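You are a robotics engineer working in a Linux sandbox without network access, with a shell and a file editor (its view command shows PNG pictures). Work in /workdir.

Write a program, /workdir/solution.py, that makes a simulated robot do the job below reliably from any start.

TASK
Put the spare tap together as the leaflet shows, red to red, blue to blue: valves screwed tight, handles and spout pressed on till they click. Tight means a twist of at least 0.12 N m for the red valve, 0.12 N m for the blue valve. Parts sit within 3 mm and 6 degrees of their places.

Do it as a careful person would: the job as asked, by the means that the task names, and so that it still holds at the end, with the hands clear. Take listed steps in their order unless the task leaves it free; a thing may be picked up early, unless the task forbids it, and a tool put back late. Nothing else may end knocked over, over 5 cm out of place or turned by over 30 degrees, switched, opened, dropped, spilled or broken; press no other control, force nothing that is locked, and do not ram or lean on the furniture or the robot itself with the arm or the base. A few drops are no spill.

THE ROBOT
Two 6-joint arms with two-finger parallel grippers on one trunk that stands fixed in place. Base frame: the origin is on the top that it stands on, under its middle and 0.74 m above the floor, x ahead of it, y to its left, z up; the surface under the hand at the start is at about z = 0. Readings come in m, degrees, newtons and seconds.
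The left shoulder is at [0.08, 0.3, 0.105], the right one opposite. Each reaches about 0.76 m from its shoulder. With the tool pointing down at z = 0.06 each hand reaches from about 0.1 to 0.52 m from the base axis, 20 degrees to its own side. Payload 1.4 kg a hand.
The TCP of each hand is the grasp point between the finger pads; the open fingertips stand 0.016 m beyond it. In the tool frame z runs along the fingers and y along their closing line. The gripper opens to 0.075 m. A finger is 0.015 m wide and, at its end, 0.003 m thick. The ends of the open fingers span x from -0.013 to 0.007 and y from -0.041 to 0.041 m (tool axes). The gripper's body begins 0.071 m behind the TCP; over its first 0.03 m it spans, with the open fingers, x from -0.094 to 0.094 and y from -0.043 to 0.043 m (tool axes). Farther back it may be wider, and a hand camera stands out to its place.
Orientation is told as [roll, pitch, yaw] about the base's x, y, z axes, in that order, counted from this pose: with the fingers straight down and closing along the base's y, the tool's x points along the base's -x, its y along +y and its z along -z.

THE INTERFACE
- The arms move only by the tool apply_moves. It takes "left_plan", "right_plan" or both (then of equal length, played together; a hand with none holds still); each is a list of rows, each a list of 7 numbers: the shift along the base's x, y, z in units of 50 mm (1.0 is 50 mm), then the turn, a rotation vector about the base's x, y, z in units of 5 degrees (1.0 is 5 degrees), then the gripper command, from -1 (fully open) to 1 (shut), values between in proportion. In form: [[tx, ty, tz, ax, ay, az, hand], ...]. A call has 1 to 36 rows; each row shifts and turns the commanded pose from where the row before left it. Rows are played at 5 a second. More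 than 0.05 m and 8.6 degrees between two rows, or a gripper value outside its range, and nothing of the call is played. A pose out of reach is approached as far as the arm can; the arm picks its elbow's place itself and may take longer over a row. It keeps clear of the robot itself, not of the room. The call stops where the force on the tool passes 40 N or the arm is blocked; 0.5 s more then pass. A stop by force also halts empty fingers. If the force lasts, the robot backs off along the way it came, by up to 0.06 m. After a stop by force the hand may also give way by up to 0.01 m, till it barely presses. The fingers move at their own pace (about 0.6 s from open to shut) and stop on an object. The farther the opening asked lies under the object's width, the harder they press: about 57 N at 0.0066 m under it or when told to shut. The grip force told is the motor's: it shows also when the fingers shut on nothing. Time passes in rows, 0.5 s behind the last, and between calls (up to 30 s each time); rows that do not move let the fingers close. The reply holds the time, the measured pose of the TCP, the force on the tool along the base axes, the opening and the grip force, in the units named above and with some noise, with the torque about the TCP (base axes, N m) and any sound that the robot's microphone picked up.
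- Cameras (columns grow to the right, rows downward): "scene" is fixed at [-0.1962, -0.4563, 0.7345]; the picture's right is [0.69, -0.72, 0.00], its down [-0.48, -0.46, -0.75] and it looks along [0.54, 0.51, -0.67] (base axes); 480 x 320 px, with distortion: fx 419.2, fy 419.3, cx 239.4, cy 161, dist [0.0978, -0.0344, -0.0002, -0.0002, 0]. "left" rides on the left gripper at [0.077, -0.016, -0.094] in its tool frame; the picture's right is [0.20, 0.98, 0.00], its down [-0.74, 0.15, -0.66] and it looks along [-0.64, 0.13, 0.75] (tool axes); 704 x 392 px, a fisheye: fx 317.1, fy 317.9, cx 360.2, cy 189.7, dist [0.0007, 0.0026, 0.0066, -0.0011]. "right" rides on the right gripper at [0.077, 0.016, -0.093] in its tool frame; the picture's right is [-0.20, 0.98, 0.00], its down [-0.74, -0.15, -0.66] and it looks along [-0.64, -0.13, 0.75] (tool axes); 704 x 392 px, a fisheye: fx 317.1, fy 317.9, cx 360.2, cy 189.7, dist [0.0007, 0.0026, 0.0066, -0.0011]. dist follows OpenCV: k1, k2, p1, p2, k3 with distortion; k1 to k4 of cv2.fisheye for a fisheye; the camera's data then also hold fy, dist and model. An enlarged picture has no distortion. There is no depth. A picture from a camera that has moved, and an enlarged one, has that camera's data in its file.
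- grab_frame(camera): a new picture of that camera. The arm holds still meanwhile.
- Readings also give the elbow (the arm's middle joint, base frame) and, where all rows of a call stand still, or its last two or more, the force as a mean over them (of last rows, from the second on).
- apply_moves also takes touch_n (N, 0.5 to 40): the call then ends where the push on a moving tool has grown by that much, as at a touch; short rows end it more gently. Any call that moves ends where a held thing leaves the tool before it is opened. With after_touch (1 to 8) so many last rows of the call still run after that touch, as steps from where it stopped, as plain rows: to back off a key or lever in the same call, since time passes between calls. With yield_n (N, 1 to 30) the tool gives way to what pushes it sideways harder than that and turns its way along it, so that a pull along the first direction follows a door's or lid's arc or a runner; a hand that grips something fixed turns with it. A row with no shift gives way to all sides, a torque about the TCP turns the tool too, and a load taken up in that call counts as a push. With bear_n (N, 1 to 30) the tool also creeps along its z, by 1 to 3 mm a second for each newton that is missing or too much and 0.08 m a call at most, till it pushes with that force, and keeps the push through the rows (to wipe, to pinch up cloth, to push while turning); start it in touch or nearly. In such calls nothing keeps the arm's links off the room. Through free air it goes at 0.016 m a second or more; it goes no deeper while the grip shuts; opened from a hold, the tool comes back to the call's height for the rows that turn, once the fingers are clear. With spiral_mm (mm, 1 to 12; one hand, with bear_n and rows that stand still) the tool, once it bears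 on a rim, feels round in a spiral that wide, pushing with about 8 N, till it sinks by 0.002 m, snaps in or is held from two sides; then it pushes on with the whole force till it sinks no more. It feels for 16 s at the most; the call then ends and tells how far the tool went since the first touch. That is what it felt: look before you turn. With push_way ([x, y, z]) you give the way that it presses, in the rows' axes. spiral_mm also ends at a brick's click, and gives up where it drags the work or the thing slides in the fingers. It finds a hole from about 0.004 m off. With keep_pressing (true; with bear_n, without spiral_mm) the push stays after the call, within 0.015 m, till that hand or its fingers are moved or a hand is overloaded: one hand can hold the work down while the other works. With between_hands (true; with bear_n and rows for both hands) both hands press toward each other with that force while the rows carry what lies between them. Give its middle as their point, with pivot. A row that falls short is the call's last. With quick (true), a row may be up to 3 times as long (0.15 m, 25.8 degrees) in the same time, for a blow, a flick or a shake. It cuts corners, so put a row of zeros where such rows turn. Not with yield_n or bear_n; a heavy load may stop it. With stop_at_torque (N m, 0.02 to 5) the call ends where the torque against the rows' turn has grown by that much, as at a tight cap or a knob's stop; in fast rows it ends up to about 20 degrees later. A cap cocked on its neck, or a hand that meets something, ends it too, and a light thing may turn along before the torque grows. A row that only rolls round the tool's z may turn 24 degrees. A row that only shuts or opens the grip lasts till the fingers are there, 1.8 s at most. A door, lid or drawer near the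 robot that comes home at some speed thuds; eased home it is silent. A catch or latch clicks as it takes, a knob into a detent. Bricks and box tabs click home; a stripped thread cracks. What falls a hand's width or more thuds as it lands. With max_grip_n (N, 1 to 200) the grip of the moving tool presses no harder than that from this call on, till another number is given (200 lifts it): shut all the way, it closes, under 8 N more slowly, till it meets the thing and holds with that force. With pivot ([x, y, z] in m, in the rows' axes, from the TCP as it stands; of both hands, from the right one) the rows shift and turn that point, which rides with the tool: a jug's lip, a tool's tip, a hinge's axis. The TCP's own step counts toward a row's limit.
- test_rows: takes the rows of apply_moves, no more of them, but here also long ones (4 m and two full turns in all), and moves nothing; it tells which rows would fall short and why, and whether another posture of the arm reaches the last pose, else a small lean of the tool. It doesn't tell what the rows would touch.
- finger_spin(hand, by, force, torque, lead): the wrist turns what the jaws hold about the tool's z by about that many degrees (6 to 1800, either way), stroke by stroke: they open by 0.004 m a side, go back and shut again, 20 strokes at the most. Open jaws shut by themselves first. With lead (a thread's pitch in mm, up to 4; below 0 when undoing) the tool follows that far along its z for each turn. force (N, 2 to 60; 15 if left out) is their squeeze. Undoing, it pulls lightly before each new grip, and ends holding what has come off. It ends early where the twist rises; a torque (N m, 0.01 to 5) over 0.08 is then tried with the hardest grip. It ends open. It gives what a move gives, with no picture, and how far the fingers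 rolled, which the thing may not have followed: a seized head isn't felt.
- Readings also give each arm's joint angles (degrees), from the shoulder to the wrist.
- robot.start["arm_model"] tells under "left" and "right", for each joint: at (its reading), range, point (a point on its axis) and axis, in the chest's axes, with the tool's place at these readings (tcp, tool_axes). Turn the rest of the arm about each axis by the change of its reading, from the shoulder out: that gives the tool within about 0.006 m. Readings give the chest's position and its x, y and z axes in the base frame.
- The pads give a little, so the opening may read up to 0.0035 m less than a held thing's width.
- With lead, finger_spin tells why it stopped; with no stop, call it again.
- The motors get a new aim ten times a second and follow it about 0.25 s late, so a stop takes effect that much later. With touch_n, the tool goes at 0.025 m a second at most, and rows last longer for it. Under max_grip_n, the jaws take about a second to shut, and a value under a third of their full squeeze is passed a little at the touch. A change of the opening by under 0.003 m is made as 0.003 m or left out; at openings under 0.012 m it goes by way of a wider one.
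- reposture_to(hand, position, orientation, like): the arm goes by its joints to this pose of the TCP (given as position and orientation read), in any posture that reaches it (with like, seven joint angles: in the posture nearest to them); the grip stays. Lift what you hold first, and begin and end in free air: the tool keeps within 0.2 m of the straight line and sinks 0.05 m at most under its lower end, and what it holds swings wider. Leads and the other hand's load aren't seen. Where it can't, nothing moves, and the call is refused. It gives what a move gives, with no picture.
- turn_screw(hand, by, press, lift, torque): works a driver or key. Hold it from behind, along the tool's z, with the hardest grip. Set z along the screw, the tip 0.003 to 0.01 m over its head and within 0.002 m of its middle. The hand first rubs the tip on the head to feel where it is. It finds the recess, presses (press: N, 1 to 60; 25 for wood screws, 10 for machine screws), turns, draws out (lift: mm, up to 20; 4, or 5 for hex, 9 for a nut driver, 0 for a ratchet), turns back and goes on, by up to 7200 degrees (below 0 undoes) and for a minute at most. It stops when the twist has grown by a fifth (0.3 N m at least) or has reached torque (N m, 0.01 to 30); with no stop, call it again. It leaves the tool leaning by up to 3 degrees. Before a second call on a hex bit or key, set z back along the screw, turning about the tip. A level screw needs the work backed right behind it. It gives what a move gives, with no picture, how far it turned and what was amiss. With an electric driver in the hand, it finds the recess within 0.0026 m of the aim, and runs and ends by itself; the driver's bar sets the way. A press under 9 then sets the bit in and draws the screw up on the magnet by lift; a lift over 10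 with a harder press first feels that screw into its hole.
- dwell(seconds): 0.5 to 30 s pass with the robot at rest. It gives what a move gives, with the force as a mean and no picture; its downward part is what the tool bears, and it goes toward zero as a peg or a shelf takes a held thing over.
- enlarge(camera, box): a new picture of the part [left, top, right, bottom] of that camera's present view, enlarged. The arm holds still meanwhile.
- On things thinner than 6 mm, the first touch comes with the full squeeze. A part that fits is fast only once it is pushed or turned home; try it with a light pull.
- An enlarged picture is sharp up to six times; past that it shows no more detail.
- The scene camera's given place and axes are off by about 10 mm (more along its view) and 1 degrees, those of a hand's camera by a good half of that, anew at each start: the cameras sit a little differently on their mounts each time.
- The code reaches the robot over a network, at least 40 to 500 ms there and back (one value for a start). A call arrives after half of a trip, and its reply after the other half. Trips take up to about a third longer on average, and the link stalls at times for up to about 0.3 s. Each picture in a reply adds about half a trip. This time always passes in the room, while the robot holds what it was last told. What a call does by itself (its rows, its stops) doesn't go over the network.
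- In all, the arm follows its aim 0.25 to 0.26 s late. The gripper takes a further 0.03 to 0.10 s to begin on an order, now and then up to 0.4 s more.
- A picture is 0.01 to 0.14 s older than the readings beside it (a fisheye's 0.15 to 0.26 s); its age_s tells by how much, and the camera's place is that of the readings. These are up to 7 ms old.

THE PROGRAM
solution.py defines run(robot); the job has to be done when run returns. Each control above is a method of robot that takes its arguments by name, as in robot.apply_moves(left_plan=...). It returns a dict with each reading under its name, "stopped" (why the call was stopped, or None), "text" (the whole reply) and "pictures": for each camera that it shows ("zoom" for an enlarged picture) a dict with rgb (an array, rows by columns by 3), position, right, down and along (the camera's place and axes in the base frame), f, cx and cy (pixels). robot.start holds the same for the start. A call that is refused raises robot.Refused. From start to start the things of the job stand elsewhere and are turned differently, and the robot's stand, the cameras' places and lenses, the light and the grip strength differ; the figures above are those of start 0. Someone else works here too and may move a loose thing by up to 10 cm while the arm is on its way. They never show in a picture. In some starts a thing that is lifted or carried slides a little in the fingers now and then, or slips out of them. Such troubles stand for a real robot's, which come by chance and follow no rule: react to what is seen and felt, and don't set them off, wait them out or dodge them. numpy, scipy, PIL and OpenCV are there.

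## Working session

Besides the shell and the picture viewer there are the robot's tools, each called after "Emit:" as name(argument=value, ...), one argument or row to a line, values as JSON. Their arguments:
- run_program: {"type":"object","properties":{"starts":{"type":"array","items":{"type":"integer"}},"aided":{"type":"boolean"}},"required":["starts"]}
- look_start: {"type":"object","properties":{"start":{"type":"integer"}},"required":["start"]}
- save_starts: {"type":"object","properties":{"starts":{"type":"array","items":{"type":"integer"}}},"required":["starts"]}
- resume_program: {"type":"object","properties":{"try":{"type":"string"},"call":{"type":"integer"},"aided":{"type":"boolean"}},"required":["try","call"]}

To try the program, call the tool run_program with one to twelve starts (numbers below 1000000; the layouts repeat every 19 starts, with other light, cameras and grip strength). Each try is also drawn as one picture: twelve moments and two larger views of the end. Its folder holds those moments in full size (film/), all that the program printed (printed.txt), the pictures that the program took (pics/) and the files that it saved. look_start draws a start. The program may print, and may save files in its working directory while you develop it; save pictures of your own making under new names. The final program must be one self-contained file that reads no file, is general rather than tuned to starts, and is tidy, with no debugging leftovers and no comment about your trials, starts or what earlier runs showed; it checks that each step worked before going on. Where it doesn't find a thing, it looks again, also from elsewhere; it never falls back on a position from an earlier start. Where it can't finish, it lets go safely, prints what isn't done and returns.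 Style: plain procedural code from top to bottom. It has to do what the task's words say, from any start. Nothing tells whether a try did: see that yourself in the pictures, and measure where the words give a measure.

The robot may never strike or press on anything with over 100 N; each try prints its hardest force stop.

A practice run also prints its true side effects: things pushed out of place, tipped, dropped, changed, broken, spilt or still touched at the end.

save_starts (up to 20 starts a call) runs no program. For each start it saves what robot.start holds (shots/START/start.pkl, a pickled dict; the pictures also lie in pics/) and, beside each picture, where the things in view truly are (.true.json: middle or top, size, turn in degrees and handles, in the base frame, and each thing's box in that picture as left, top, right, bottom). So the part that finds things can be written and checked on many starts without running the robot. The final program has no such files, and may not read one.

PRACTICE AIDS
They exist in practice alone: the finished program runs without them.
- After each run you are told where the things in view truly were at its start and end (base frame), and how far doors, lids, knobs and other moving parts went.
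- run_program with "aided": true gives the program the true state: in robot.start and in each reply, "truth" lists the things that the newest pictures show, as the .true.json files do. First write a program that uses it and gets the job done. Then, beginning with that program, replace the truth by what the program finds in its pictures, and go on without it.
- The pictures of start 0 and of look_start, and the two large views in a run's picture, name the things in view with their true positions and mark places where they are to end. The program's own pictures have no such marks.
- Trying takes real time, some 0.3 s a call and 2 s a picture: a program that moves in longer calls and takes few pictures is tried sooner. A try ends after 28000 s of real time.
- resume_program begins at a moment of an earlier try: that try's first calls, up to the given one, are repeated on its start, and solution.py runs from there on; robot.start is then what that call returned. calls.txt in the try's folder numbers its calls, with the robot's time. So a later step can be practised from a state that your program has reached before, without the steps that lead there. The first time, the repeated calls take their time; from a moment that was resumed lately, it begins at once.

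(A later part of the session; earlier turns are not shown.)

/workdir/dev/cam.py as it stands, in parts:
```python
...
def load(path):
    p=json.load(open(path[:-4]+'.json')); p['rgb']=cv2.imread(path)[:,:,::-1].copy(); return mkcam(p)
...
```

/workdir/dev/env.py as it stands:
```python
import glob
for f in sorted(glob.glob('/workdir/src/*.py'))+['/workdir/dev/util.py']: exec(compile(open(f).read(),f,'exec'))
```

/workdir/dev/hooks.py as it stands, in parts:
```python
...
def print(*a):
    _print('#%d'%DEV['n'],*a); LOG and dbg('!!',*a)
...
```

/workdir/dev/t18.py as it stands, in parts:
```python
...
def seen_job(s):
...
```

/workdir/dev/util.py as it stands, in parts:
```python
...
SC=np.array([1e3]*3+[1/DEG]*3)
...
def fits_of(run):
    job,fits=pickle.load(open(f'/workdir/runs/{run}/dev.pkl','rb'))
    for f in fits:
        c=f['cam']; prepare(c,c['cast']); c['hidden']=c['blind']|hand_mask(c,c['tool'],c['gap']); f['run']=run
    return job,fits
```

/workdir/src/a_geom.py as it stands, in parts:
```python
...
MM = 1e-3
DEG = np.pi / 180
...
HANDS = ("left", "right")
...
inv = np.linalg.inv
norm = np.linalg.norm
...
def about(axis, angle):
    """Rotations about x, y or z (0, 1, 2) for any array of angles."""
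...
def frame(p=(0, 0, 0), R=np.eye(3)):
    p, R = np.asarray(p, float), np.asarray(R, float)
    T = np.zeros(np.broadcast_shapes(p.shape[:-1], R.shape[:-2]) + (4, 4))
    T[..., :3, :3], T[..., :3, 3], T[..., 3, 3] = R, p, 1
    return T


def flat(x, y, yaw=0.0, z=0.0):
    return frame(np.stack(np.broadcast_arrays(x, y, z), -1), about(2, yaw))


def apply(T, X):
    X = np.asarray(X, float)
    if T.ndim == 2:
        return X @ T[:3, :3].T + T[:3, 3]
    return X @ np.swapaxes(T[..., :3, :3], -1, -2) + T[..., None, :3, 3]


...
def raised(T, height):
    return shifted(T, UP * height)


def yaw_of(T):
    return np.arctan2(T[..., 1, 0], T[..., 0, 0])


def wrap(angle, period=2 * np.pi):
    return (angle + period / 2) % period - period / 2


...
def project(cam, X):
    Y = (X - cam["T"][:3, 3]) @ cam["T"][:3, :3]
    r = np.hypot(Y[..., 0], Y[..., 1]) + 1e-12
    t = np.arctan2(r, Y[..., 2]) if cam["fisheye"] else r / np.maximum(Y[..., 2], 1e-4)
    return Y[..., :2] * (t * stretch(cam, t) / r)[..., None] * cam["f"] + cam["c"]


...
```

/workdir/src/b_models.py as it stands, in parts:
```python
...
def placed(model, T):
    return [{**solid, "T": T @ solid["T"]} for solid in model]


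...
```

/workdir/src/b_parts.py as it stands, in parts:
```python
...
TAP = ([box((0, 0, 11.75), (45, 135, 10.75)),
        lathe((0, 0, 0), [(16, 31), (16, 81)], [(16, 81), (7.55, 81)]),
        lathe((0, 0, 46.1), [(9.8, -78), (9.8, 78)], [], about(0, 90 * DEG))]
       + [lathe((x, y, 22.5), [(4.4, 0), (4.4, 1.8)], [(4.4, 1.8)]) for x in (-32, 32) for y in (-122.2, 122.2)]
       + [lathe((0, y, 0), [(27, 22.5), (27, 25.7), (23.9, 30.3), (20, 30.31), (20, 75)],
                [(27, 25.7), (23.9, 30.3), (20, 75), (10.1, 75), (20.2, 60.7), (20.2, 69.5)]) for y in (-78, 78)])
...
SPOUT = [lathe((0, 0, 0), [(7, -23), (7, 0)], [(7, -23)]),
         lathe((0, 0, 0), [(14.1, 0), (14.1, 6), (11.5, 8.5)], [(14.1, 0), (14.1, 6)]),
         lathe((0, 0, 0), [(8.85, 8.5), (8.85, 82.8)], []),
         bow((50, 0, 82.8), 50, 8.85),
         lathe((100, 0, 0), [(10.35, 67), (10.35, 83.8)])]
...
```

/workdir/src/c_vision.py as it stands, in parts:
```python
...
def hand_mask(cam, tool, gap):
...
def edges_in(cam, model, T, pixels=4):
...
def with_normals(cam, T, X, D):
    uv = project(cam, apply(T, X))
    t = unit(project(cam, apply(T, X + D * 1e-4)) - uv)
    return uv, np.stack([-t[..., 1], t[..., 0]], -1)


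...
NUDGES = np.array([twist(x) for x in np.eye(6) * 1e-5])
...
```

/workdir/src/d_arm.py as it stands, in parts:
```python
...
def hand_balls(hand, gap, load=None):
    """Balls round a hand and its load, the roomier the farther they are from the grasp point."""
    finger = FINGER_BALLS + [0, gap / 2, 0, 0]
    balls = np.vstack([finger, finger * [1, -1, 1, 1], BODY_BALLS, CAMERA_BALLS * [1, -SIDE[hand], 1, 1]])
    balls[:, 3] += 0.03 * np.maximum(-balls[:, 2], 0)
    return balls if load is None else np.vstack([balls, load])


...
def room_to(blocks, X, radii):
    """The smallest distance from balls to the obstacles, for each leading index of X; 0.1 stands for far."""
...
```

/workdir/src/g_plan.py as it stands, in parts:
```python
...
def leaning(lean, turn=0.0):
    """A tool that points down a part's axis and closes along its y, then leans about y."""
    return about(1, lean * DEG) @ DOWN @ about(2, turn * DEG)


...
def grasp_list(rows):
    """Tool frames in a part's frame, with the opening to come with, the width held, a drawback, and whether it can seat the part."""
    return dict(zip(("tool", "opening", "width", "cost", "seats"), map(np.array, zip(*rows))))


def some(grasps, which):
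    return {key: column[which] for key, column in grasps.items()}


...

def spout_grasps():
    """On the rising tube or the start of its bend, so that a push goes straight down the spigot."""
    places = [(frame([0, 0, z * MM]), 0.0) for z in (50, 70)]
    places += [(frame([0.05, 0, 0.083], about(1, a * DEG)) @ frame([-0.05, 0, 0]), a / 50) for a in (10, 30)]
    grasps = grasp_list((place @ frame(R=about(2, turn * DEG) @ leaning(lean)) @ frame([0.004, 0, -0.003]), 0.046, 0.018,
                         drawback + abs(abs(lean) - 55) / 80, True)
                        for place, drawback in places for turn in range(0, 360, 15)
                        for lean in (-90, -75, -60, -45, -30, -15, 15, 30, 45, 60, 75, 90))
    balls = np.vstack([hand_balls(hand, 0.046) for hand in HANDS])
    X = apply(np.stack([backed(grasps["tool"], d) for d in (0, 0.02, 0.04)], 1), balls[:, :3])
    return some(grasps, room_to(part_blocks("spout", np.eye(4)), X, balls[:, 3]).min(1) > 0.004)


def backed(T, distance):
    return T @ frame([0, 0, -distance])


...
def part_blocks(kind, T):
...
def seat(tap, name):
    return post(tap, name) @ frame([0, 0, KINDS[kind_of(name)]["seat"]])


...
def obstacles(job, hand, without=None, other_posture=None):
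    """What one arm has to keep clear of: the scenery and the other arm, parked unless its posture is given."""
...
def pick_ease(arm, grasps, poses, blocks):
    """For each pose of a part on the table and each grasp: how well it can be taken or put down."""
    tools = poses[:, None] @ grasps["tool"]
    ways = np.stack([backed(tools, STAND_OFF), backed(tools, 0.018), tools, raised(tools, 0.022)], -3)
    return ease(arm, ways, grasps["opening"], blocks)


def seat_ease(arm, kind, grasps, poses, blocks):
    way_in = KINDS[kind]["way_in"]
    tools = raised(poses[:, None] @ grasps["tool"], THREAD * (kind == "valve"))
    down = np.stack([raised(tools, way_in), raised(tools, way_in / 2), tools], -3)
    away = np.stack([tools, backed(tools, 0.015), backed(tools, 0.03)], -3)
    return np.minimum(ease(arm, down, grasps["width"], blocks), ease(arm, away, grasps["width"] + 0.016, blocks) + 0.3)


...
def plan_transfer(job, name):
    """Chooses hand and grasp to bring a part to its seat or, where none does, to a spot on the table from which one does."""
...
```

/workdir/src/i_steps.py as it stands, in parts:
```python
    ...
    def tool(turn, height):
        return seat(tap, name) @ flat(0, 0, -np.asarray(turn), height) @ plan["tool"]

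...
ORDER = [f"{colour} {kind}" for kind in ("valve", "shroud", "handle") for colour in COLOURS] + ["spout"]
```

View /workdir/v/s.png

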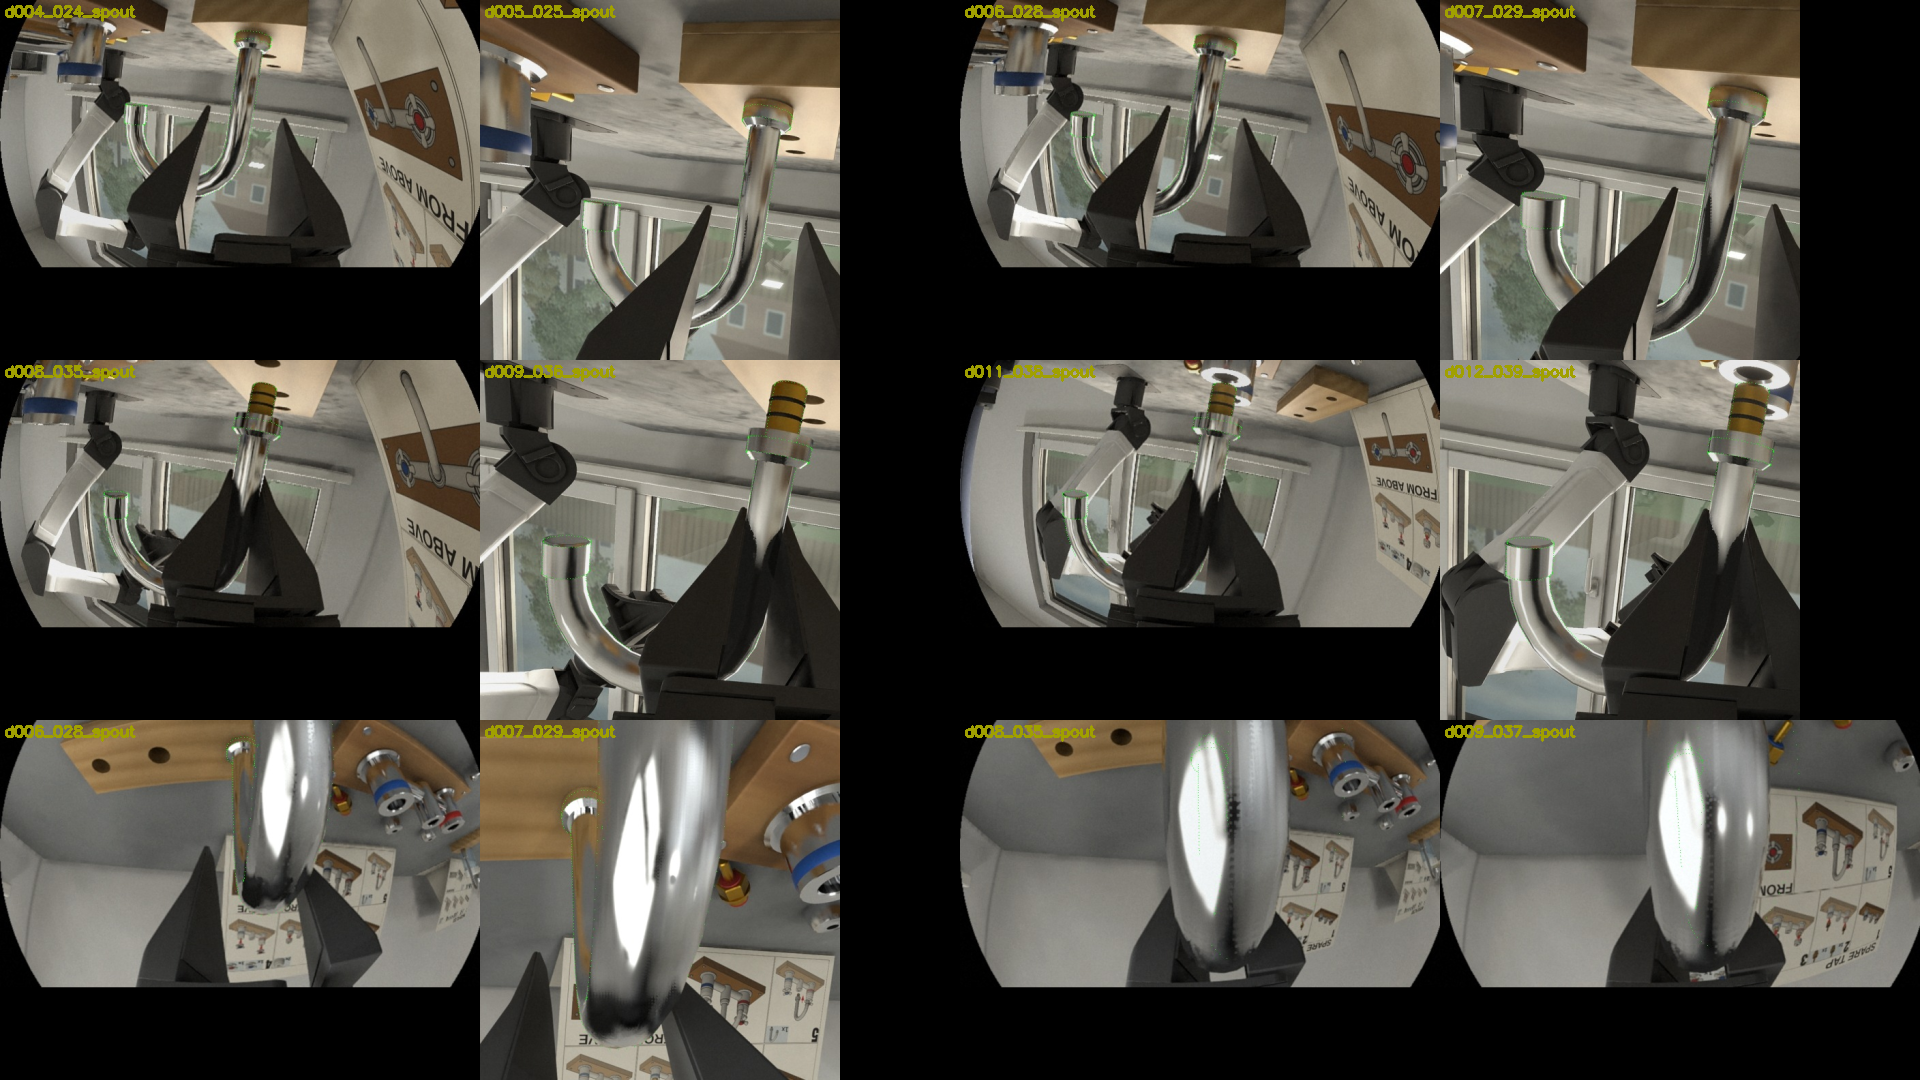

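```bash
cd /workdir && cat dev/t18.py; cat > /tmp/a.py <<'E'
exec(open('/workdir/dev/env.py').read())
for s in range(19):
    job,cams,tr=pickle.load(open(f'/workdir/v/survey{s}.pkl','rb'))
    sp=[t for t in tr if t['name']=='swan spout']; ho=[t for t in tr if t['name']=='valve holder']
    print(s,list(job.keys()) if s==0 else '',(job['tap'][:2,3]*1e3).round(),round(yaw_of(job['tap'])/DEG),'spout',sp and (sp[0]['centre'],sp[0]['yaw']),'holder',ho and (ho[0]['centre'][:2],ho[0]['yaw']))
E
python3 /tmp/a.py
```

```text
exec(open('dev/env.py').read())
def true_job(s):
    job,cams,tr=pickle.load(open(f'/workdir/v/survey{s}.pkl','rb')); job['parts']={}; job['things']={}
    d={t['name']:t for t in tr}; P=lambda t,o=0:flat(*t['centre'][:2],(t['yaw']+o)*DEG)
    for a in job['arms'].values(): a['errors'][0]=0; a['q']=np.array([-58,-38,103,82,24,111])*DEG*([1]*6 if a['hand']=='right' else [-1,1,1,1,-1,-1])
    return job
def seen_job(s):
    import os
    f=f'v/seen{s}.pkl'
    if os.path.exists(f): return pickle.load(open(f,'rb'))
    job,cams,tr=survey(s); job['things']=th={}; job['parts']=p={}
    th['leaflet']=find_leaflet(cams)
    for c in cams: mark_taken(job,c)
    T=find_board(job,cams,HOLDER)
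    if T is not None: th['holder']=T; p['spout']=find_spout(cams,T)[0]
    T=find_board(job,cams,FILTER_BLOCK); th['kit']=flat(*T[:2,3],wrap(yaw_of(T),np.pi))
    for k in('valve','handle','shroud'):
        for i,f_ in enumerate(agreed(job,cams,k)[:2]): p[(f_['colour'] or COLOURS[i])+' '+k]=f_['T']
    for a in job['arms'].values(): a['q']=np.array([-58,-38,103,82,24,111])*DEG*([1]*6 if a['hand']=='right' else [-1,1,1,1,-1,-1])
    pickle.dump(job,open(f,'wb')); return job
if __name__=='__main__':
  for s in map(int,sys.argv[1:]) if sys.argv[1:] else sorted(SURVEYS):
    job=seen_job(s); o=[]; t0=time.time()
    for n in [c+' '+k for k in('valve','shroud','handle') for c in COLOURS]+['spout']:
        if n not in job['parts']: o.append('missing'); continue
        txt=''
        for it in range(3):
            try: p=plan_transfer(job,n)
            except Trouble: txt+='FAIL'; break
            G=p['tool']; txt+='%s%+.0f%s:%.1f'%(p['hand'][0].upper(),np.arccos(-G[2,2])/DEG*np.sign(G[2,0]),'w%.0f/%.0f'%(p['width']*1e3,p['opening']*1e3) if 'valve' in n else 'z%.0f'%(G[2,3]*1e3) if n=='spout' else '',p['score'])+('' if p['to_seat'] else '>')
            job['parts'][n]=p['end']
            if p['to_seat']: break
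        job['parts'][n]=seat(job['tap'],n); o.append(txt)
    print(s,' | '.join(o),'%.0fs'%(time.time()-t0),flush=True)
0 ['arms', 'tap'] [286.  80.] 1 spout ([0.289, -0.157, 0.089], -84.0) holder ([0.352, -0.221], -80.0)
1  [233.  33.] 1 spout ([0.234, -0.157, 0.089], -88.0) holder ([0.293, -0.225], -84.0)
2  [296. 283.] 1 spout ([0.267, 0.066, 0.089], -82.0) holder ([0.333, 0.005], -78.0)
3  [ 289. -113.] 2 spout ([0.291, -0.357, 0.025], -34.0) holder ([0.236, -0.415], 10.0)
4  [284. 126.] -1 spout ([0.316, -0.108, 0.089], -65.0) holder ([0.397, -0.148], -61.0)
5  [291.  28.] 0 spout ([0.218, -0.215, 0.089], -87.0) holder ([0.279, -0.282], -82.0)
6  [234. 134.] 2 spout ([0.175, -0.112, 0.089], -101.0) holder ([0.217, -0.191], -97.0)
7  [280. -15.] 1 spout ([0.368, -0.153, 0.089], -97.0) holder ([0.415, -0.23], -93.0)
8  [ 294. -123.] -1 spout ([0.263, -0.351, 0.089], -80.0) holder ([0.331, -0.41], -76.0)
9  [227. 185.] 2 spout ([0.148, -0.049, 0.089], -65.0) holder ([0.228, -0.088], -61.0)
10  [280. 178.] 0 spout ([0.397, 0.069, 0.089], -104.0) holder ([0.435, -0.013], -100.0)
11  [283.  86.] 1 spout ([0.274, -0.099, 0.089], -99.0) holder ([0.319, -0.176], -95.0)
12  [293. 178.] 0 spout ([0.321, -0.053, 0.089], -90.0) holder ([0.377, -0.123], -86.0)
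13  [ 285. -131.] -4 spout ([0.25, -0.368, 0.089], -124.0) holder ([0.257, -0.457], -120.0)
14  [293. 180.] 1 spout ([0.292, -0.014, 0.089], -78.0) holder ([0.362, -0.071], -74.0)
15  [228. 131.] 0 spout ([0.255, -0.092, 0.089], -119.0) holder ([0.271, -0.18], -115.0)
16  [289. 132.] 1 spout ([0.3, -0.09, 0.089], -106.0) holder ([0.335, -0.173], -102.0)
17  [248.  74.] -1 spout ([0.31, -0.071, 0.089], -89.0) holder ([0.367, -0.14], -85.0)
18  [289. -14.] 1 spout ([0.223, -0.197, 0.089], -95.0) holder ([0.274, -0.271], -91.0)
```

```bash
cd /workdir && cat > dev/t25.py <<'E'
exec(open('/workdir/dev/env.py').read())
job,F=fits_of('018_start7'); c0=F[0]['cam']
def cam_at(hand,tool,gap):
    c={k:c0[k] for k in('f','c','fisheye','dist','blind')}; c['T']=tool@job['arms'][hand]['mount']; c['hidden']=c['blind']|hand_mask(c,tool,gap); return c
def sigma(cam,model,T,at):
    X,D=edges_in(cam,model,T)
    if len(X)<10: return len(X),np.full(6,99.)
    uv,n=with_normals(cam,T,X,D); A=frame(at)
    J=((project(cam,apply(T@A@NUDGES@inv(A),X))-uv)*n).sum(-1)/1e-5
    return len(X),np.sqrt(np.diag(inv(J@J.T*.1+np.eye(6))))*SC
tap=np.eye(4); S=raised(seat(tap,'spout'),.027)
balls=hand_balls('right',.046)
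for z in(35,50,65):
  for lean in(-60,-45,15,25,35,45,60,80):
    o=[]
    for turn in range(0,360,30):
        G=frame([0,0,z*MM],about(2,turn*DEG)@leaning(lean))@frame([.004,0,-.003])
        X=apply(np.stack([backed(G,d) for d in(0,.02,.04)]),balls[:,:3])
        if room_to(part_blocks('spout',np.eye(4)),X,balls[:,3]).min()<.003: o.append('      -      '); continue
        c=cam_at('right',S@G,.017); n,s=sigma(c,SPOUT,S,[0,0,-.02]); c['screen']=placed(SPOUT,S); m,t=sigma(c,TAP,tap,[0,0,.08])
        o.append('%3.1f %3.1f %3.1f  '%(min(norm(s[:2]),9.9),min(s[5],9.9),min(norm(t[:2]),9.9)))
    print(z,'%3d'%lean,''.join(o))
E
python3 dev/t25.py
```

```text
Traceback (most recent call last):
  File "/workdir/dev/t25.py", line 20, in <module>
    c=cam_at('right',S@G,.017); n,s=sigma(c,SPOUT,S,[0,0,-.02]); c['screen']=placed(SPOUT,S); m,t=sigma(c,TAP,tap,[0,0,.08])
  File "/workdir/dev/t25.py", line 4, in cam_at
    c={k:c0[k] for k in('f','c','fisheye','dist','blind')}; c['T']=tool@job['arms'][hand]['mount']; c['hidden']=c['blind']|hand_mask(c,tool,gap); return c
                                                                                                                           ~~~~~~~~~^^^^^^^^^^^^
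  File "/workdir/src/c_vision.py", line 67, in hand_mask
    mask = np.zeros(cam["hidden"].shape, bool)
                    ~~~^^^^^^^^^^
KeyError: 'hidden'
```

```bash
cd /workdir && sed -i "s/'dist','blind')}/'dist','blind','hidden')}/" dev/t25.py && python3 dev/t25.py
```

```text
35 -60 1.6 9.9 0.4  1.5 0.9 0.3  1.5 0.8 0.5        -            -            -            -            -            -            -      1.5 0.8 1.3  1.5 0.7 1.3  
35 -45 1.8 9.9 0.4        -            -            -            -            -            -            -            -            -            -            -      
35  15       -            -            -            -            -            -            -            -            -            -            -            -      
35  25       -            -            -      0.9 0.2 0.5  0.9 0.2 0.4  0.9 0.2 0.4  1.4 0.6 0.4        -      0.9 0.2 0.4  0.9 0.2 0.5        -            -      
35  35       -            -      1.9 0.7 0.5  1.2 0.2 0.5  0.9 0.2 0.5  1.2 0.4 0.5  2.8 1.4 0.4  9.9 1.9 0.4  9.9 0.8 0.5  1.4 0.1 0.5  1.4 0.2 0.5        -      
35  45       -            -      1.8 0.2 0.7  1.5 0.1 0.5  2.4 0.3 0.6  1.9 1.0 0.5  1.8 1.5 0.4  2.3 1.6 0.5  1.4 0.2 0.9  1.6 0.1 0.6  9.9 0.6 0.6        -      
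35  60       -            -      0.9 0.2 1.3  0.9 0.2 0.9  1.0 0.2 0.7  1.9 0.2 0.6  1.7 2.8 0.4  1.5 3.3 0.5  1.3 0.2 1.2  0.9 0.2 0.9  0.8 0.1 0.7        -      
35  80       -      0.8 0.4 1.2  0.9 0.4 2.3  0.9 0.3 2.5  0.9 0.2 1.2  2.1 0.2 1.1  2.0 0.3 0.5  1.2 0.3 1.2  1.1 0.3 2.3  0.9 0.4 2.6  0.8 0.3 1.2        -      
50 -60 1.5 9.9 1.4  1.5 0.6 0.4  1.5 0.7 2.1        -            -            -            -            -            -            -      1.4 0.7 1.7  1.4 0.5 1.7  
50 -45 1.8 9.9 0.6  1.8 9.9 0.4        -            -            -            -            -            -            -            -            -      1.7 0.6 1.3  
50  15       -            -            -            -      0.6 0.2 0.4  0.6 0.2 0.4  0.8 0.4 0.4  0.7 0.9 0.4  0.6 0.2 0.4        -            -            -      
50  25       -            -            -      0.9 0.2 0.5  0.8 0.2 0.5  0.8 0.2 0.4  2.7 0.8 0.4  9.9 0.9 0.4  0.8 0.2 0.4  0.8 0.2 0.5        -            -      
50  35       -            -      2.0 0.4 0.6  1.4 0.2 0.5  1.1 0.2 0.5  1.0 0.3 0.5  3.8 1.5 0.4  9.9 1.4 0.4  9.9 0.6 0.6  1.4 0.2 0.5  1.3 0.2 0.5        -      
50  45       -            -      1.7 0.3 0.7  1.6 0.2 0.6  2.2 0.3 0.6  1.6 0.4 0.6  2.0 1.2 0.4  2.3 1.3 0.5  1.3 0.2 0.8  1.7 0.1 0.6  9.9 0.3 0.6        -      
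50  60       -            -      1.0 0.2 1.5  1.0 0.2 1.0  1.0 0.2 0.8  2.0 0.2 0.6  1.3 0.5 0.5  1.2 0.4 0.5  1.1 0.2 1.4  1.0 0.2 1.0  1.0 0.2 0.8        -      
50  80       -            -      1.0 0.4 2.5  0.9 0.3 3.1  1.0 0.2 1.4  1.6 0.2 1.1  1.9 0.3 0.6  1.2 0.2 1.6  1.0 0.3 2.5  0.9 0.3 3.1  0.8 0.3 1.4        -      
65 -60 2.4 6.2 4.6  1.6 0.4 9.9  1.7 0.6 7.9        -            -            -            -            -            -            -      1.7 0.5 3.2  1.5 0.4 5.5  
65 -45 1.8 9.9 1.3  1.7 0.6 0.8        -            -            -            -            -            -            -            -            -      1.6 0.4 1.9  
65  15       -            -            -            -      0.7 0.3 0.5  0.6 0.2 0.4  1.0 0.4 0.4  0.7 0.5 0.4  0.6 0.2 0.4        -            -            -      
65  25       -            -            -      0.8 0.2 0.5  0.8 0.2 0.5  0.8 0.3 0.5  2.0 0.6 0.4  4.4 0.7 0.4  0.8 0.2 0.5  0.8 0.2 0.5        -            -      
65  35       -            -            -      1.5 0.2 0.5  1.2 0.2 0.6  1.1 0.3 0.6  6.8 1.6 0.5  9.9 1.2 0.5  9.3 0.3 0.6  1.4 0.2 0.6        -            -      
65  45       -            -      1.9 0.6 0.8  1.8 0.2 0.6  2.3 0.3 0.6  1.5 0.3 0.7  1.8 0.8 0.5  1.5 0.4 0.5  1.3 0.2 0.8  1.8 0.2 0.6  9.9 0.4 0.7        -      
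65  60       -            -      1.1 0.3 1.8  1.1 0.2 1.1  1.1 0.2 0.8  1.8 0.2 0.7  1.5 0.4 0.5  1.3 0.3 0.6  1.2 0.3 1.6  1.1 0.2 1.2  1.1 0.2 0.9        -      
65  80       -            -      1.0 0.4 3.0  1.0 0.3 4.0  1.0 0.3 1.5  1.3 0.2 1.3  1.9 0.3 0.8  1.1 0.3 2.5  1.0 0.3 3.0  0.9 0.3 4.1  0.8 0.3 1.5        -      
```

```bash
cd /workdir && cat > dev/t26.py <<'E'
exec(open('/workdir/dev/t25.py').read().split('for z in')[0])
rows={h:[] for h in HANDS}
for h in HANDS:
  balls=hand_balls(h,.046)
  for z,a in((50,0),(65,0),(80,0),(83,15)):
    for lean in(0,10,15,20,25,30,35,60):
      for turn in range(0,360,15):
        G=frame([0.05,0,z*MM],about(1,a*DEG))@frame([-.05,0,0]); G=frame(G[:3,3],about(2,turn*DEG)@leaning(lean))@frame([.004,0,-.003])
        X=apply(np.stack([backed(G,d) for d in(0,.02,.04)]),balls[:,:3])
        room=room_to(part_blocks('spout',np.eye(4)),X,balls[:,3]).min()
        if room<.003: continue
        c=cam_at(h,S@G,.017); n,s=sigma(c,SPOUT,S,[0,0,-.02]); c['screen']=placed(SPOUT,S); m,t=sigma(c,TAP,tap,[0,0,.08])
        near=room_to(part_blocks('spout',S),c['T'][None,:3,3],0.)
        rows[h].append(dict(G=G,z=z,a=a,lean=lean,turn=turn,room=room,near=near,s=norm(s[:2]),yaw=s[5],t=norm(t[:2])))
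pickle.dump(rows,open('v/spoutgrasps.pkl','wb'))
for z,a in((50,0),(65,0),(80,0),(83,15)):
    for lean in(0,10,15,20,25,30,35,60):
        print(z,a,lean,' '.join('%d:%.1f/%.0f/%.0f'%(r['turn'],np.hypot(r['s'],r['t']),r['near']*1e3,r['room']*1e3) for r in rows['right'] if (r['z'],r['a'],r['lean'])==(z,a,lean) and r['s']<1.3))
E
python3 dev/t26.py
```

```text
50 0 0 
50 0 10 150:0.6/47/3 165:0.7/37/4 180:0.7/29/4 210:0.7/32/3
50 0 15 105:0.8/68/3 120:0.7/63/6 135:0.7/56/7 150:0.7/46/8 165:0.7/38/8 180:0.9/32/8 210:0.8/33/8 225:0.7/40/7 240:0.7/49/6 255:0.7/58/3
50 0 20 90:0.8/69/3 105:0.8/65/9 120:0.8/60/10 135:0.8/55/11 150:0.7/48/12 165:0.8/41/12 180:1.1/35/12 210:0.9/35/11 225:0.8/40/11 240:0.8/47/10 255:0.8/54/9 270:0.8/59/3
50 0 25 90:1.0/65/10 105:1.0/62/12 120:1.0/58/12 135:0.9/54/12 150:0.9/50/12 165:1.1/45/12 225:1.0/41/12 240:0.9/46/12 255:1.0/51/12 270:1.0/55/10
50 0 30 75:1.3/64/8 90:1.1/62/12 105:1.1/60/12 120:1.1/57/12 135:1.1/55/12 150:1.1/52/12 165:1.3/49/12 240:1.2/46/12 255:1.2/49/12 270:1.2/52/12 285:1.3/55/8
50 0 35 105:1.3/59/12 120:1.2/58/12 135:1.2/56/12 150:1.2/54/12 285:1.3/52/12
50 0 60 45:1.6/55/9 60:1.8/60/13 75:1.5/64/13 90:1.4/68/13 105:1.3/71/13 120:1.3/74/13 135:1.5/76/13 195:1.3/75/13 210:1.3/73/13 225:1.6/71/13 240:1.8/67/13 255:1.9/63/13 270:1.4/59/13 285:1.3/53/13 300:1.3/46/13 315:1.4/40/9
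65 0 0 150:0.6/57/5 165:0.6/45/6 180:0.7/35/6 195:1.1/34/6 210:0.7/42/5
65 0 10 135:0.7/66/6 150:0.7/56/9 165:0.7/48/11 180:0.9/43/11 210:0.7/45/9 225:0.7/52/6
65 0 15 120:0.8/73/5 135:0.8/66/8 150:0.8/58/10 165:0.8/50/11 180:1.0/46/12 210:0.8/47/10 225:0.7/52/8 240:0.7/59/5
65 0 20 105:0.9/75/4 120:0.8/71/8 135:0.8/66/10 150:0.8/60/11 165:0.8/54/12 180:1.1/50/12 210:1.0/49/11 225:0.8/53/10 240:0.8/59/8 255:0.8/65/4
65 0 25 90:1.0/76/3 105:1.0/74/7 120:1.0/70/10 135:0.9/67/11 150:0.9/63/12 165:1.0/58/12 225:1.0/55/11 240:0.9/59/10 255:1.0/64/7 270:1.0/68/3
65 0 30 90:1.2/75/8 105:1.2/72/11 120:1.2/70/11 135:1.1/68/12 150:1.1/65/12 255:1.3/63/11 270:1.4/66/8
65 0 35 105:1.4/72/11 120:1.3/71/12 135:1.3/69/12 150:1.2/68/12
65 0 60 60:2.1/71/13 75:1.7/75/13 90:1.5/78/13 105:1.5/81/13 120:1.4/84/13 135:1.5/86/13 195:1.3/85/13 210:1.4/83/13 225:1.7/81/13 240:2.0/77/13 255:1.9/74/13 270:1.7/70/13 285:1.4/65/13 300:1.4/59/13 315:1.5/53/5
80 0 0 150:0.7/66/5 165:0.7/56/9 180:0.8/49/11 195:1.1/48/9 210:0.7/54/5
80 0 10 135:0.8/76/4 150:0.8/68/8 165:0.8/61/11 180:1.0/57/12 210:0.8/59/8 225:0.8/64/4
80 0 15 135:0.8/77/6 150:0.8/70/9 165:0.8/64/11 180:1.2/60/12 210:0.9/61/9 225:0.8/65/6
80 0 20 120:0.9/84/4 135:0.9/79/8 150:0.9/73/10 165:0.9/68/11 180:1.3/64/12 210:1.1/64/10 225:0.9/67/8 240:0.8/72/4
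80 0 25 120:0.9/83/6 135:0.9/80/9 150:0.9/76/10 165:1.0/72/11 225:1.0/70/9 240:0.9/73/6
80 0 30 105:1.3/86/5 120:1.2/84/8 135:1.3/82/10 150:1.2/79/11 240:1.4/75/8 255:1.4/77/5
80 0 35 
80 0 60 60:2.3/83/10 75:1.9/87/10 90:1.6/90/10 105:1.5/100/10 120:1.5/100/11 135:1.6/100/11 195:1.4/100/12 210:1.4/100/12 225:2.1/100/11 240:2.2/89/11 255:2.1/86/10 270:1.8/82/10 285:1.5/77/10 300:1.5/72/10
83 15 0 150:0.8/78/5 165:0.8/70/10 180:1.0/64/12 195:1.3/64/10 210:0.8/69/5
83 15 10 150:0.8/81/7 165:0.9/76/10 180:1.2/73/12 210:0.9/74/7
83 15 15 135:0.9/90/4 150:0.9/84/8 165:0.9/79/10 180:1.3/76/13 210:1.1/77/8 225:0.9/80/4
83 15 20 135:1.0/92/5 150:0.9/87/8 165:1.0/83/11 210:1.3/80/8 225:0.9/82/5
83 15 25 135:1.0/100/5 150:1.0/90/9 165:1.1/87/11 225:1.1/85/5
83 15 30 135:1.3/100/6 150:1.4/100/9
83 15 35 
83 15 60 225:2.3/100/8 240:2.3/100/6 255:2.4/100/4
```

```bash
cd /workdir && python3 - <<'E'
s=open('src/g_plan.py').read()
a=s.index('def spout_grasps'); b=s.index('def backed')
s=s[:a]+'''def spout_grasps():
    """On the rising tube, so that a push goes straight down the spigot, with the camera beside the bow, where it sees the collar."""
    grasps = grasp_list((frame([0, 0, z * MM], about(2, side * turn * DEG) @ leaning(lean)) @ frame([0.004, 0, -0.003]),
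                         0.046, 0.018, abs(lean - 18) / 60 + abs(z - 60) / 100, True)
                        for z, lean, turn, side in product((50, 65, 80), (0, 10, 15, 20, 25, 30, 60), range(70, 151, 10), (-1, 1)))
    balls = np.vstack([hand_balls(hand, 0.046) for hand in HANDS])
    X = apply(np.stack([backed(grasps["tool"], d) for d in (0, 0.02, 0.04)], 1), balls[:, :3])
    room = room_to(part_blocks("spout", np.eye(4)), X, balls[:, 3]).min(1)
    return some({**grasps, "cost": grasps["cost"] + np.maximum(1 - room / 0.008, 0)}, room > 0.003)


'''+s[b:]
open('src/g_plan.py','w').write(s)
E
cat > dev/t27.py <<'E'
exec(open('/workdir/dev/t18.py').read().split("if __name__")[0])
for s in range(19):
    job=seen_job(s)
    if 'spout' not in job['parts']: continue
    for n in ORDER[:-1]: job['parts'][n]=seat(job['tap'],n)
    h=job['things']['holder']; sp=job['parts']['spout']; o=[]
    for dy in(0,-25,25):
        job['parts']['spout']=flat(*sp[:2,3],wrap(yaw_of(h),np.pi)%np.pi+np.pi/2+dy*DEG-4*DEG,.027)
        try:
            p=plan_transfer(job,'spout'); G=p['tool']
            o.append('%s z%.0f lean%.0f turn%.0f %.1f'%(p['hand'],G[2,3]*1e3,np.arccos(-G[2,2])/DEG,yaw_of(G)/DEG-180,p['score']))
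        except Trouble: o.append('FAIL')
    print(s,round(yaw_of(sp)/DEG),round(yaw_of(job['parts']['spout'])/DEG-25),o)
E
python3 dev/t27.py
```

```text
0 -173 -172 ['right z54 lean20 turn-240 1.8', 'right z54 lean20 turn-240 1.8', 'right z54 lean15 turn-240 1.2']
1 -177 -176 ['right z54 lean20 turn-230 1.8', 'right z54 lean20 turn-230 1.8', 'right z54 lean20 turn-240 1.6']
2 -171 -171 ['FAIL', 'FAIL', 'FAIL']
4 -155 -156 ['FAIL', 'left z54 lean20 turn-110 1.8', 'FAIL']
5 -178 -176 ['right z54 lean20 turn-240 1.9', 'right z54 lean20 turn-240 1.9', 'right z54 lean20 turn-240 1.6']
6 172 -189 ['left z54 lean20 turn-120 1.8', 'left z54 lean20 turn-110 1.9', 'right z54 lean25 turn-230 1.6']
7 175 -186 ['right z54 lean20 turn-250 1.9', 'right z54 lean20 turn-240 1.9', 'FAIL']
8 -170 -170 ['right z54 lean20 turn-260 1.5', 'right z54 lean20 turn-260 1.8', 'FAIL']
9 -153 -154 ['right z55 lean30 turn-230 1.4', 'right z55 lean30 turn-230 1.4', 'left z68 lean0 turn-210 1.0']
10 166 -194 ['left z54 lean25 turn-90 1.8', 'FAIL', 'left z54 lean20 turn-110 1.7']
11 173 -187 ['left z54 lean20 turn-120 1.9', 'left z54 lean25 turn-100 1.7', 'right z54 lean20 turn-240 1.6']
12 179 -181 ['left z54 lean20 turn-110 1.6', 'left z54 lean25 turn-90 1.8', 'FAIL']
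13 140 142 ['right z54 lean20 turn-240 1.9', 'right z54 lean20 turn-240 1.9', 'right z54 lean20 turn-260 1.8']
14 -167 -167 ['FAIL', 'left z54 lean20 turn-100 1.7', 'FAIL']
15 -121 152 ['left z54 lean20 turn-100 1.8', 'right z55 lean30 turn-220 1.4', 'left z54 lean20 turn-120 1.8']
16 165 -195 ['left z54 lean20 turn-100 1.8', 'right z85 lean60 turn-230 0.1', 'left z54 lean20 turn-120 1.5']
17 -179 -180 ['left z69 lean25 turn-110 1.8', 'right z54 lean25 turn-230 1.8', 'left z54 lean25 turn-130 1.3']
18 177 -183 ['right z54 lean20 turn-250 1.9', 'right z54 lean20 turn-250 1.9', 'right z54 lean20 turn-250 1.7']
```

```bash
cd /workdir && cat > /tmp/a.py <<'E'
exec(open('/workdir/dev/t18.py').read().split("if __name__")[0])
for s in (2,4,14):
    job=seen_job(s)
    for n in ORDER[:-1]: job['parts'][n]=seat(job['tap'],n)
    print(s,job['tap'][:2,3],job['parts']['spout'][:2,3],yaw_of(job['parts']['spout'])/DEG)
    for h in HANDS:
        arm=job['arms'][h]; bl=obstacles(job,h,'spout')
        for lean in(-20,0,15,30,45,60):
            turns_=np.arange(-180,180,15)
            g=grasp_list((frame([0,0,.065],about(2,t*DEG)@leaning(lean))@frame([.004,0,-.003]),.046,.018,0,True) for t in turns_)
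            a=pick_ease(arm,g,job['parts']['spout'][None],bl)[0]; b=seat_ease(arm,'spout',g,seat(job['tap'],'spout')[None],bl)[0]
            print(h[0],'%3d'%lean,''.join('#' if x>0 and y>0 else 'p' if x>0 else 's' if y>0 else '.' for x,y in zip(a,b)))
E
python3 /tmp/a.py
```

```text
2 [0.3  0.28] [0.33 0.08] -170.66222556213887
l -20 ####s..........ppppp####
l   0 ppppp........ppppppppppp
l  15 ..ppp...s....pp#........
l  30 ...p....s...pppss.......
l  45 ........ss..pp#s........
l  60 ............pps.........
r -20 pppppppp...............p
r   0 ........................
r  15 ...........p.......p....
r  30 ..........pp.......pp...
r  45 ..........pp.......pp...
r  60 ...........p.......pp...
4 [0.28 0.13] [ 0.35 -0.09] -154.5745669938817
l -20 sss............pp######s
l   0 ........................
l  15 ...p.ss....p..ss........
l  30 ..pp.ss....p.ss.........
l  45 ..pp..s....p.ss.........
l  60 ..pp.......p.ss.........
r -20 pppppppp..........pppppp
r   0 ppppppppp........ppppppp
r  15 ......pppp.......pppp...
r  30 ........pp..s....ppps...
r  45 ........pp..s....pp.s...
r  60 ........pp..s....pp.....
14 [0.29 0.18] [ 0.35 -0.  ] -167.40248119679052
l -20 ##ss...........ppp######
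l   0 ...pp........p..........
l  15 ...pp.s.....ppss........
l  30 ...pp.ss....ppss........
l  45 ...pp.s.....p#s.........
l  60 ...pp.......p#s.........
r -20 pppppppp.............ppp
r   0 .........pp........pp...
r  15 ..........p.......ppp...
r  30 ..........p.......pp....
r  45 ..........p.......pp....
r  60 ..........p.......pp....
```

```bash
cd /workdir && cat > /tmp/a.py <<'E'
exec(open('/workdir/dev/t18.py').read().split("if __name__")[0])
from itertools import product
P=list(product((25,35,50,65,80),(0,10,20,30,40,50,60,70,80),range(-180,180,10)))
g=grasp_list((frame([0,0,z*MM],about(2,t*DEG)@leaning(l))@frame([.004,0,-.003]),.046,.018,0,True) for z,l,t in P)
balls = np.vstack([hand_balls(hand, 0.046) for hand in HANDS])
X = apply(np.stack([backed(g["tool"], d) for d in (0, 0.02, 0.04)], 1), balls[:, :3])
ok=room_to(part_blocks("spout", np.eye(4)), X, balls[:, 3]).min(1)>.003
g=some(g,ok); P=np.array(P)[ok]
for s in (2,4,14,10,12):
    job=seen_job(s)
    for n in ORDER[:-1]: job['parts'][n]=seat(job['tap'],n)
    for h in HANDS:
        arm=job['arms'][h]; bl=obstacles(job,h,'spout')
        a=pick_ease(arm,g,job['parts']['spout'][None],bl)[0]; b=seat_ease(arm,'spout',g,seat(job['tap'],'spout')[None],bl)[0]
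        m=np.minimum(a,b); k=np.argsort(-m)[:14]
        print(s,h,(a>0).sum(),(b>0).sum(),(m>0).sum(),' '.join('%d/%d/%d:%.1f'%(*P[i],m[i]) for i in k if m[i]>0))
E
python3 /tmp/a.py
```

```text
2 left 50 10 0 
2 right 37 0 0 
4 left 48 28 0 
4 right 106 13 0 
14 left 71 21 0 
14 right 58 1 0 
10 left 67 24 17 80/40/-80:2.0 50/20/-90:2.0 65/30/-80:2.0 65/30/-90:2.0 80/40/-90:2.0 50/20/-100:2.0 50/30/-90:1.9 65/40/-90:1.9 35/20/-90:1.8 65/30/-100:1.8 80/50/-90:1.6 50/30/-100:1.3 50/30/-80:1.3 25/20/-90:1.2
10 right 25 4 2 65/50/130:1.5 50/40/130:1.2
12 left 45 19 1 50/20/-110:1.6
12 right 70 5 3 80/40/120:1.6 65/40/120:1.6 50/30/120:1.4
```

```bash
cd /workdir && cat > /tmp/a.py <<'E'
exec(open('/workdir/dev/t18.py').read().split("if __name__")[0])
from itertools import product
P=list(product((25,35,50,65,80),(0,10,20,25,30,35,40,50,60,70),range(-180,180,10)))
g=grasp_list((frame([0,0,z*MM],about(2,t*DEG)@leaning(l))@frame([.004,0,-.003]),.046,.018,0,True) for z,l,t in P)
balls = np.vstack([hand_balls(hand, 0.046) for hand in HANDS])
X = apply(np.stack([backed(g["tool"], d) for d in (0, 0.02, 0.04)], 1), balls[:, :3])
ok=room_to(part_blocks("spout", np.eye(4)), X, balls[:, 3]).min(1)>.003
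g=some(g,ok); P=np.array(P)[ok]
for s in range(19):
    job=seen_job(s)
    for n in ORDER[:-1]: job['parts'][n]=seat(job['tap'],n)
    o=[]
    for h in HANDS:
        arm=job['arms'][h]; bl=obstacles(job,h,'spout')
        m=seat_ease(arm,'spout',g,seat(job['tap'],'spout')[None],bl)[0]; k=np.argsort(P[:,1]/40-m)[:5]
        o.append('%s %d '%(h,(m>0).sum())+' '.join('%d/%d/%d:%.1f'%(*P[i],m[i]) for i in k if m[i]>0))
    print(s,(job['tap'][:2,3]*1e3).round(),' | '.join(o))
E
python3 /tmp/a.py
```

```text
0 [286.  80.] left 41 50/20/-110:2.0 50/20/-100:2.0 65/20/-110:2.0 50/20/-120:2.0 65/25/-100:2.0 | right 23 50/20/120:1.9 50/25/120:2.0 65/25/120:1.9 65/30/120:2.0 80/30/120:1.9
1 [233.  33.] left 59 50/20/-130:2.0 65/20/-120:2.0 50/20/-120:2.0 65/10/-130:1.7 80/20/-120:1.9 | right 41 50/20/130:2.0 50/20/120:1.9 65/20/120:1.9 80/25/120:2.0 50/25/120:2.0
2 [296. 283.] left 12 35/20/-90:1.5 50/25/-80:1.6 50/30/-70:1.3 25/20/-90:1.1 35/25/-90:1.1 | right 0 
3 [ 289. -113.] left 25 50/30/-130:1.9 50/25/-130:1.7 65/35/-130:1.9 65/40/-130:2.0 80/25/-120:1.6 | right 39 50/20/100:2.0 50/20/110:1.9 65/25/100:2.0 50/25/90:2.0 65/25/90:2.0
4 [284. 126.] left 45 50/20/-90:2.0 50/20/-100:2.0 50/20/-110:2.0 50/25/-90:2.0 65/25/-100:2.0 | right 20 50/30/130:1.7 80/25/120:1.6 50/25/120:1.6 65/25/120:1.6 65/40/130:1.9
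5 [291.  28.] left 37 50/20/-110:2.0 65/20/-110:2.0 50/20/-120:1.9 50/25/-120:2.0 65/25/-110:2.0 | right 36 50/20/120:2.0 50/25/120:2.0 65/25/120:2.0 65/20/120:1.8 65/30/120:2.0
6 [234. 134.] left 58 65/0/-160:1.6 65/0/-170:1.6 65/0/-150:1.6 65/0/-180:1.6 65/0/170:1.6 | right 17 50/30/130:2.0 50/25/130:1.8 65/35/130:2.0 65/40/130:2.0 80/40/130:2.0
7 [280. -15.] left 51 65/20/-120:2.0 50/20/-120:2.0 50/20/-130:2.0 80/20/-120:1.9 65/25/-120:2.0 | right 39 50/20/110:2.0 50/20/120:2.0 65/20/110:2.0 65/20/120:1.9 65/25/110:2.0
8 [ 294. -123.] left 11 50/25/-120:1.8 65/35/-120:2.0 65/30/-120:1.8 80/35/-120:1.9 80/40/-120:2.0 | right 39 50/20/100:2.0 50/20/110:1.9 65/25/100:2.0 50/25/100:2.0 50/25/110:1.9
9 [227. 185.] left 45 65/0/150:1.6 65/0/160:1.6 65/0/170:1.6 65/0/-180:1.6 65/0/-170:1.6 | right 11 65/40/130:1.9 50/30/130:1.6 65/35/130:1.7 80/40/130:1.8 50/35/130:1.6
10 [280. 178.] left 39 50/20/-90:2.0 50/20/-100:2.0 65/25/-90:2.0 50/25/-90:2.0 50/25/-100:2.0 | right 4 80/50/130:1.9 65/50/130:1.5 50/40/130:1.2 80/60/130:1.0
11 [283.  86.] left 47 50/20/-110:2.0 50/20/-120:2.0 65/20/-110:2.0 65/20/-120:1.9 65/25/-110:2.0 | right 20 50/25/120:2.0 50/20/120:1.8 65/30/120:2.0 65/25/120:1.8 65/35/120:2.0
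12 [293. 178.] left 31 50/20/-90:2.0 50/25/-90:2.0 50/25/-80:2.0 50/20/-100:1.8 35/20/-90:1.8 | right 6 65/35/120:1.6 80/40/120:1.6 65/40/120:1.6 50/30/120:1.4 65/50/130:1.2
13 [ 285. -131.] left 5 65/40/-120:2.0 65/35/-120:1.8 80/40/-120:1.8 50/30/-120:1.5 80/50/-120:1.7 | right 58 65/0/150:1.6 65/0/160:1.6 65/0/170:1.6 65/0/-180:1.6 65/0/-170:1.6
14 [293. 180.] left 33 50/20/-90:2.0 50/20/-100:1.9 50/25/-90:2.0 50/25/-80:2.0 35/20/-90:1.8 | right 1 80/60/130:0.7
15 [228. 131.] left 61 65/0/-160:1.6 65/0/-150:1.6 65/0/-170:1.6 65/0/-180:1.6 65/0/170:1.6 | right 34 50/20/130:1.9 50/25/130:2.0 65/25/130:1.9 50/30/130:2.0 65/30/130:2.0
16 [289. 132.] left 42 50/20/-100:2.0 50/20/-110:2.0 50/20/-90:2.0 50/25/-90:2.0 65/25/-90:2.0 | right 11 50/25/120:1.7 65/30/120:1.7 65/35/120:1.7 80/35/120:1.7 80/40/120:1.8
17 [248.  74.] left 34 50/20/-110:2.0 65/20/-110:1.8 65/25/-110:1.9 50/20/-120:1.8 50/25/-110:1.9 | right 36 50/25/130:2.0 50/20/130:1.9 50/30/130:2.0 65/30/130:2.0 65/25/130:1.8
18 [289. -14.] left 32 50/20/-120:2.0 65/20/-120:1.9 50/25/-120:2.0 65/25/-120:2.0 50/20/-130:1.8 | right 34 50/20/110:2.0 65/20/110:2.0 50/20/120:1.9 50/25/120:2.0 65/25/110:2.0
```

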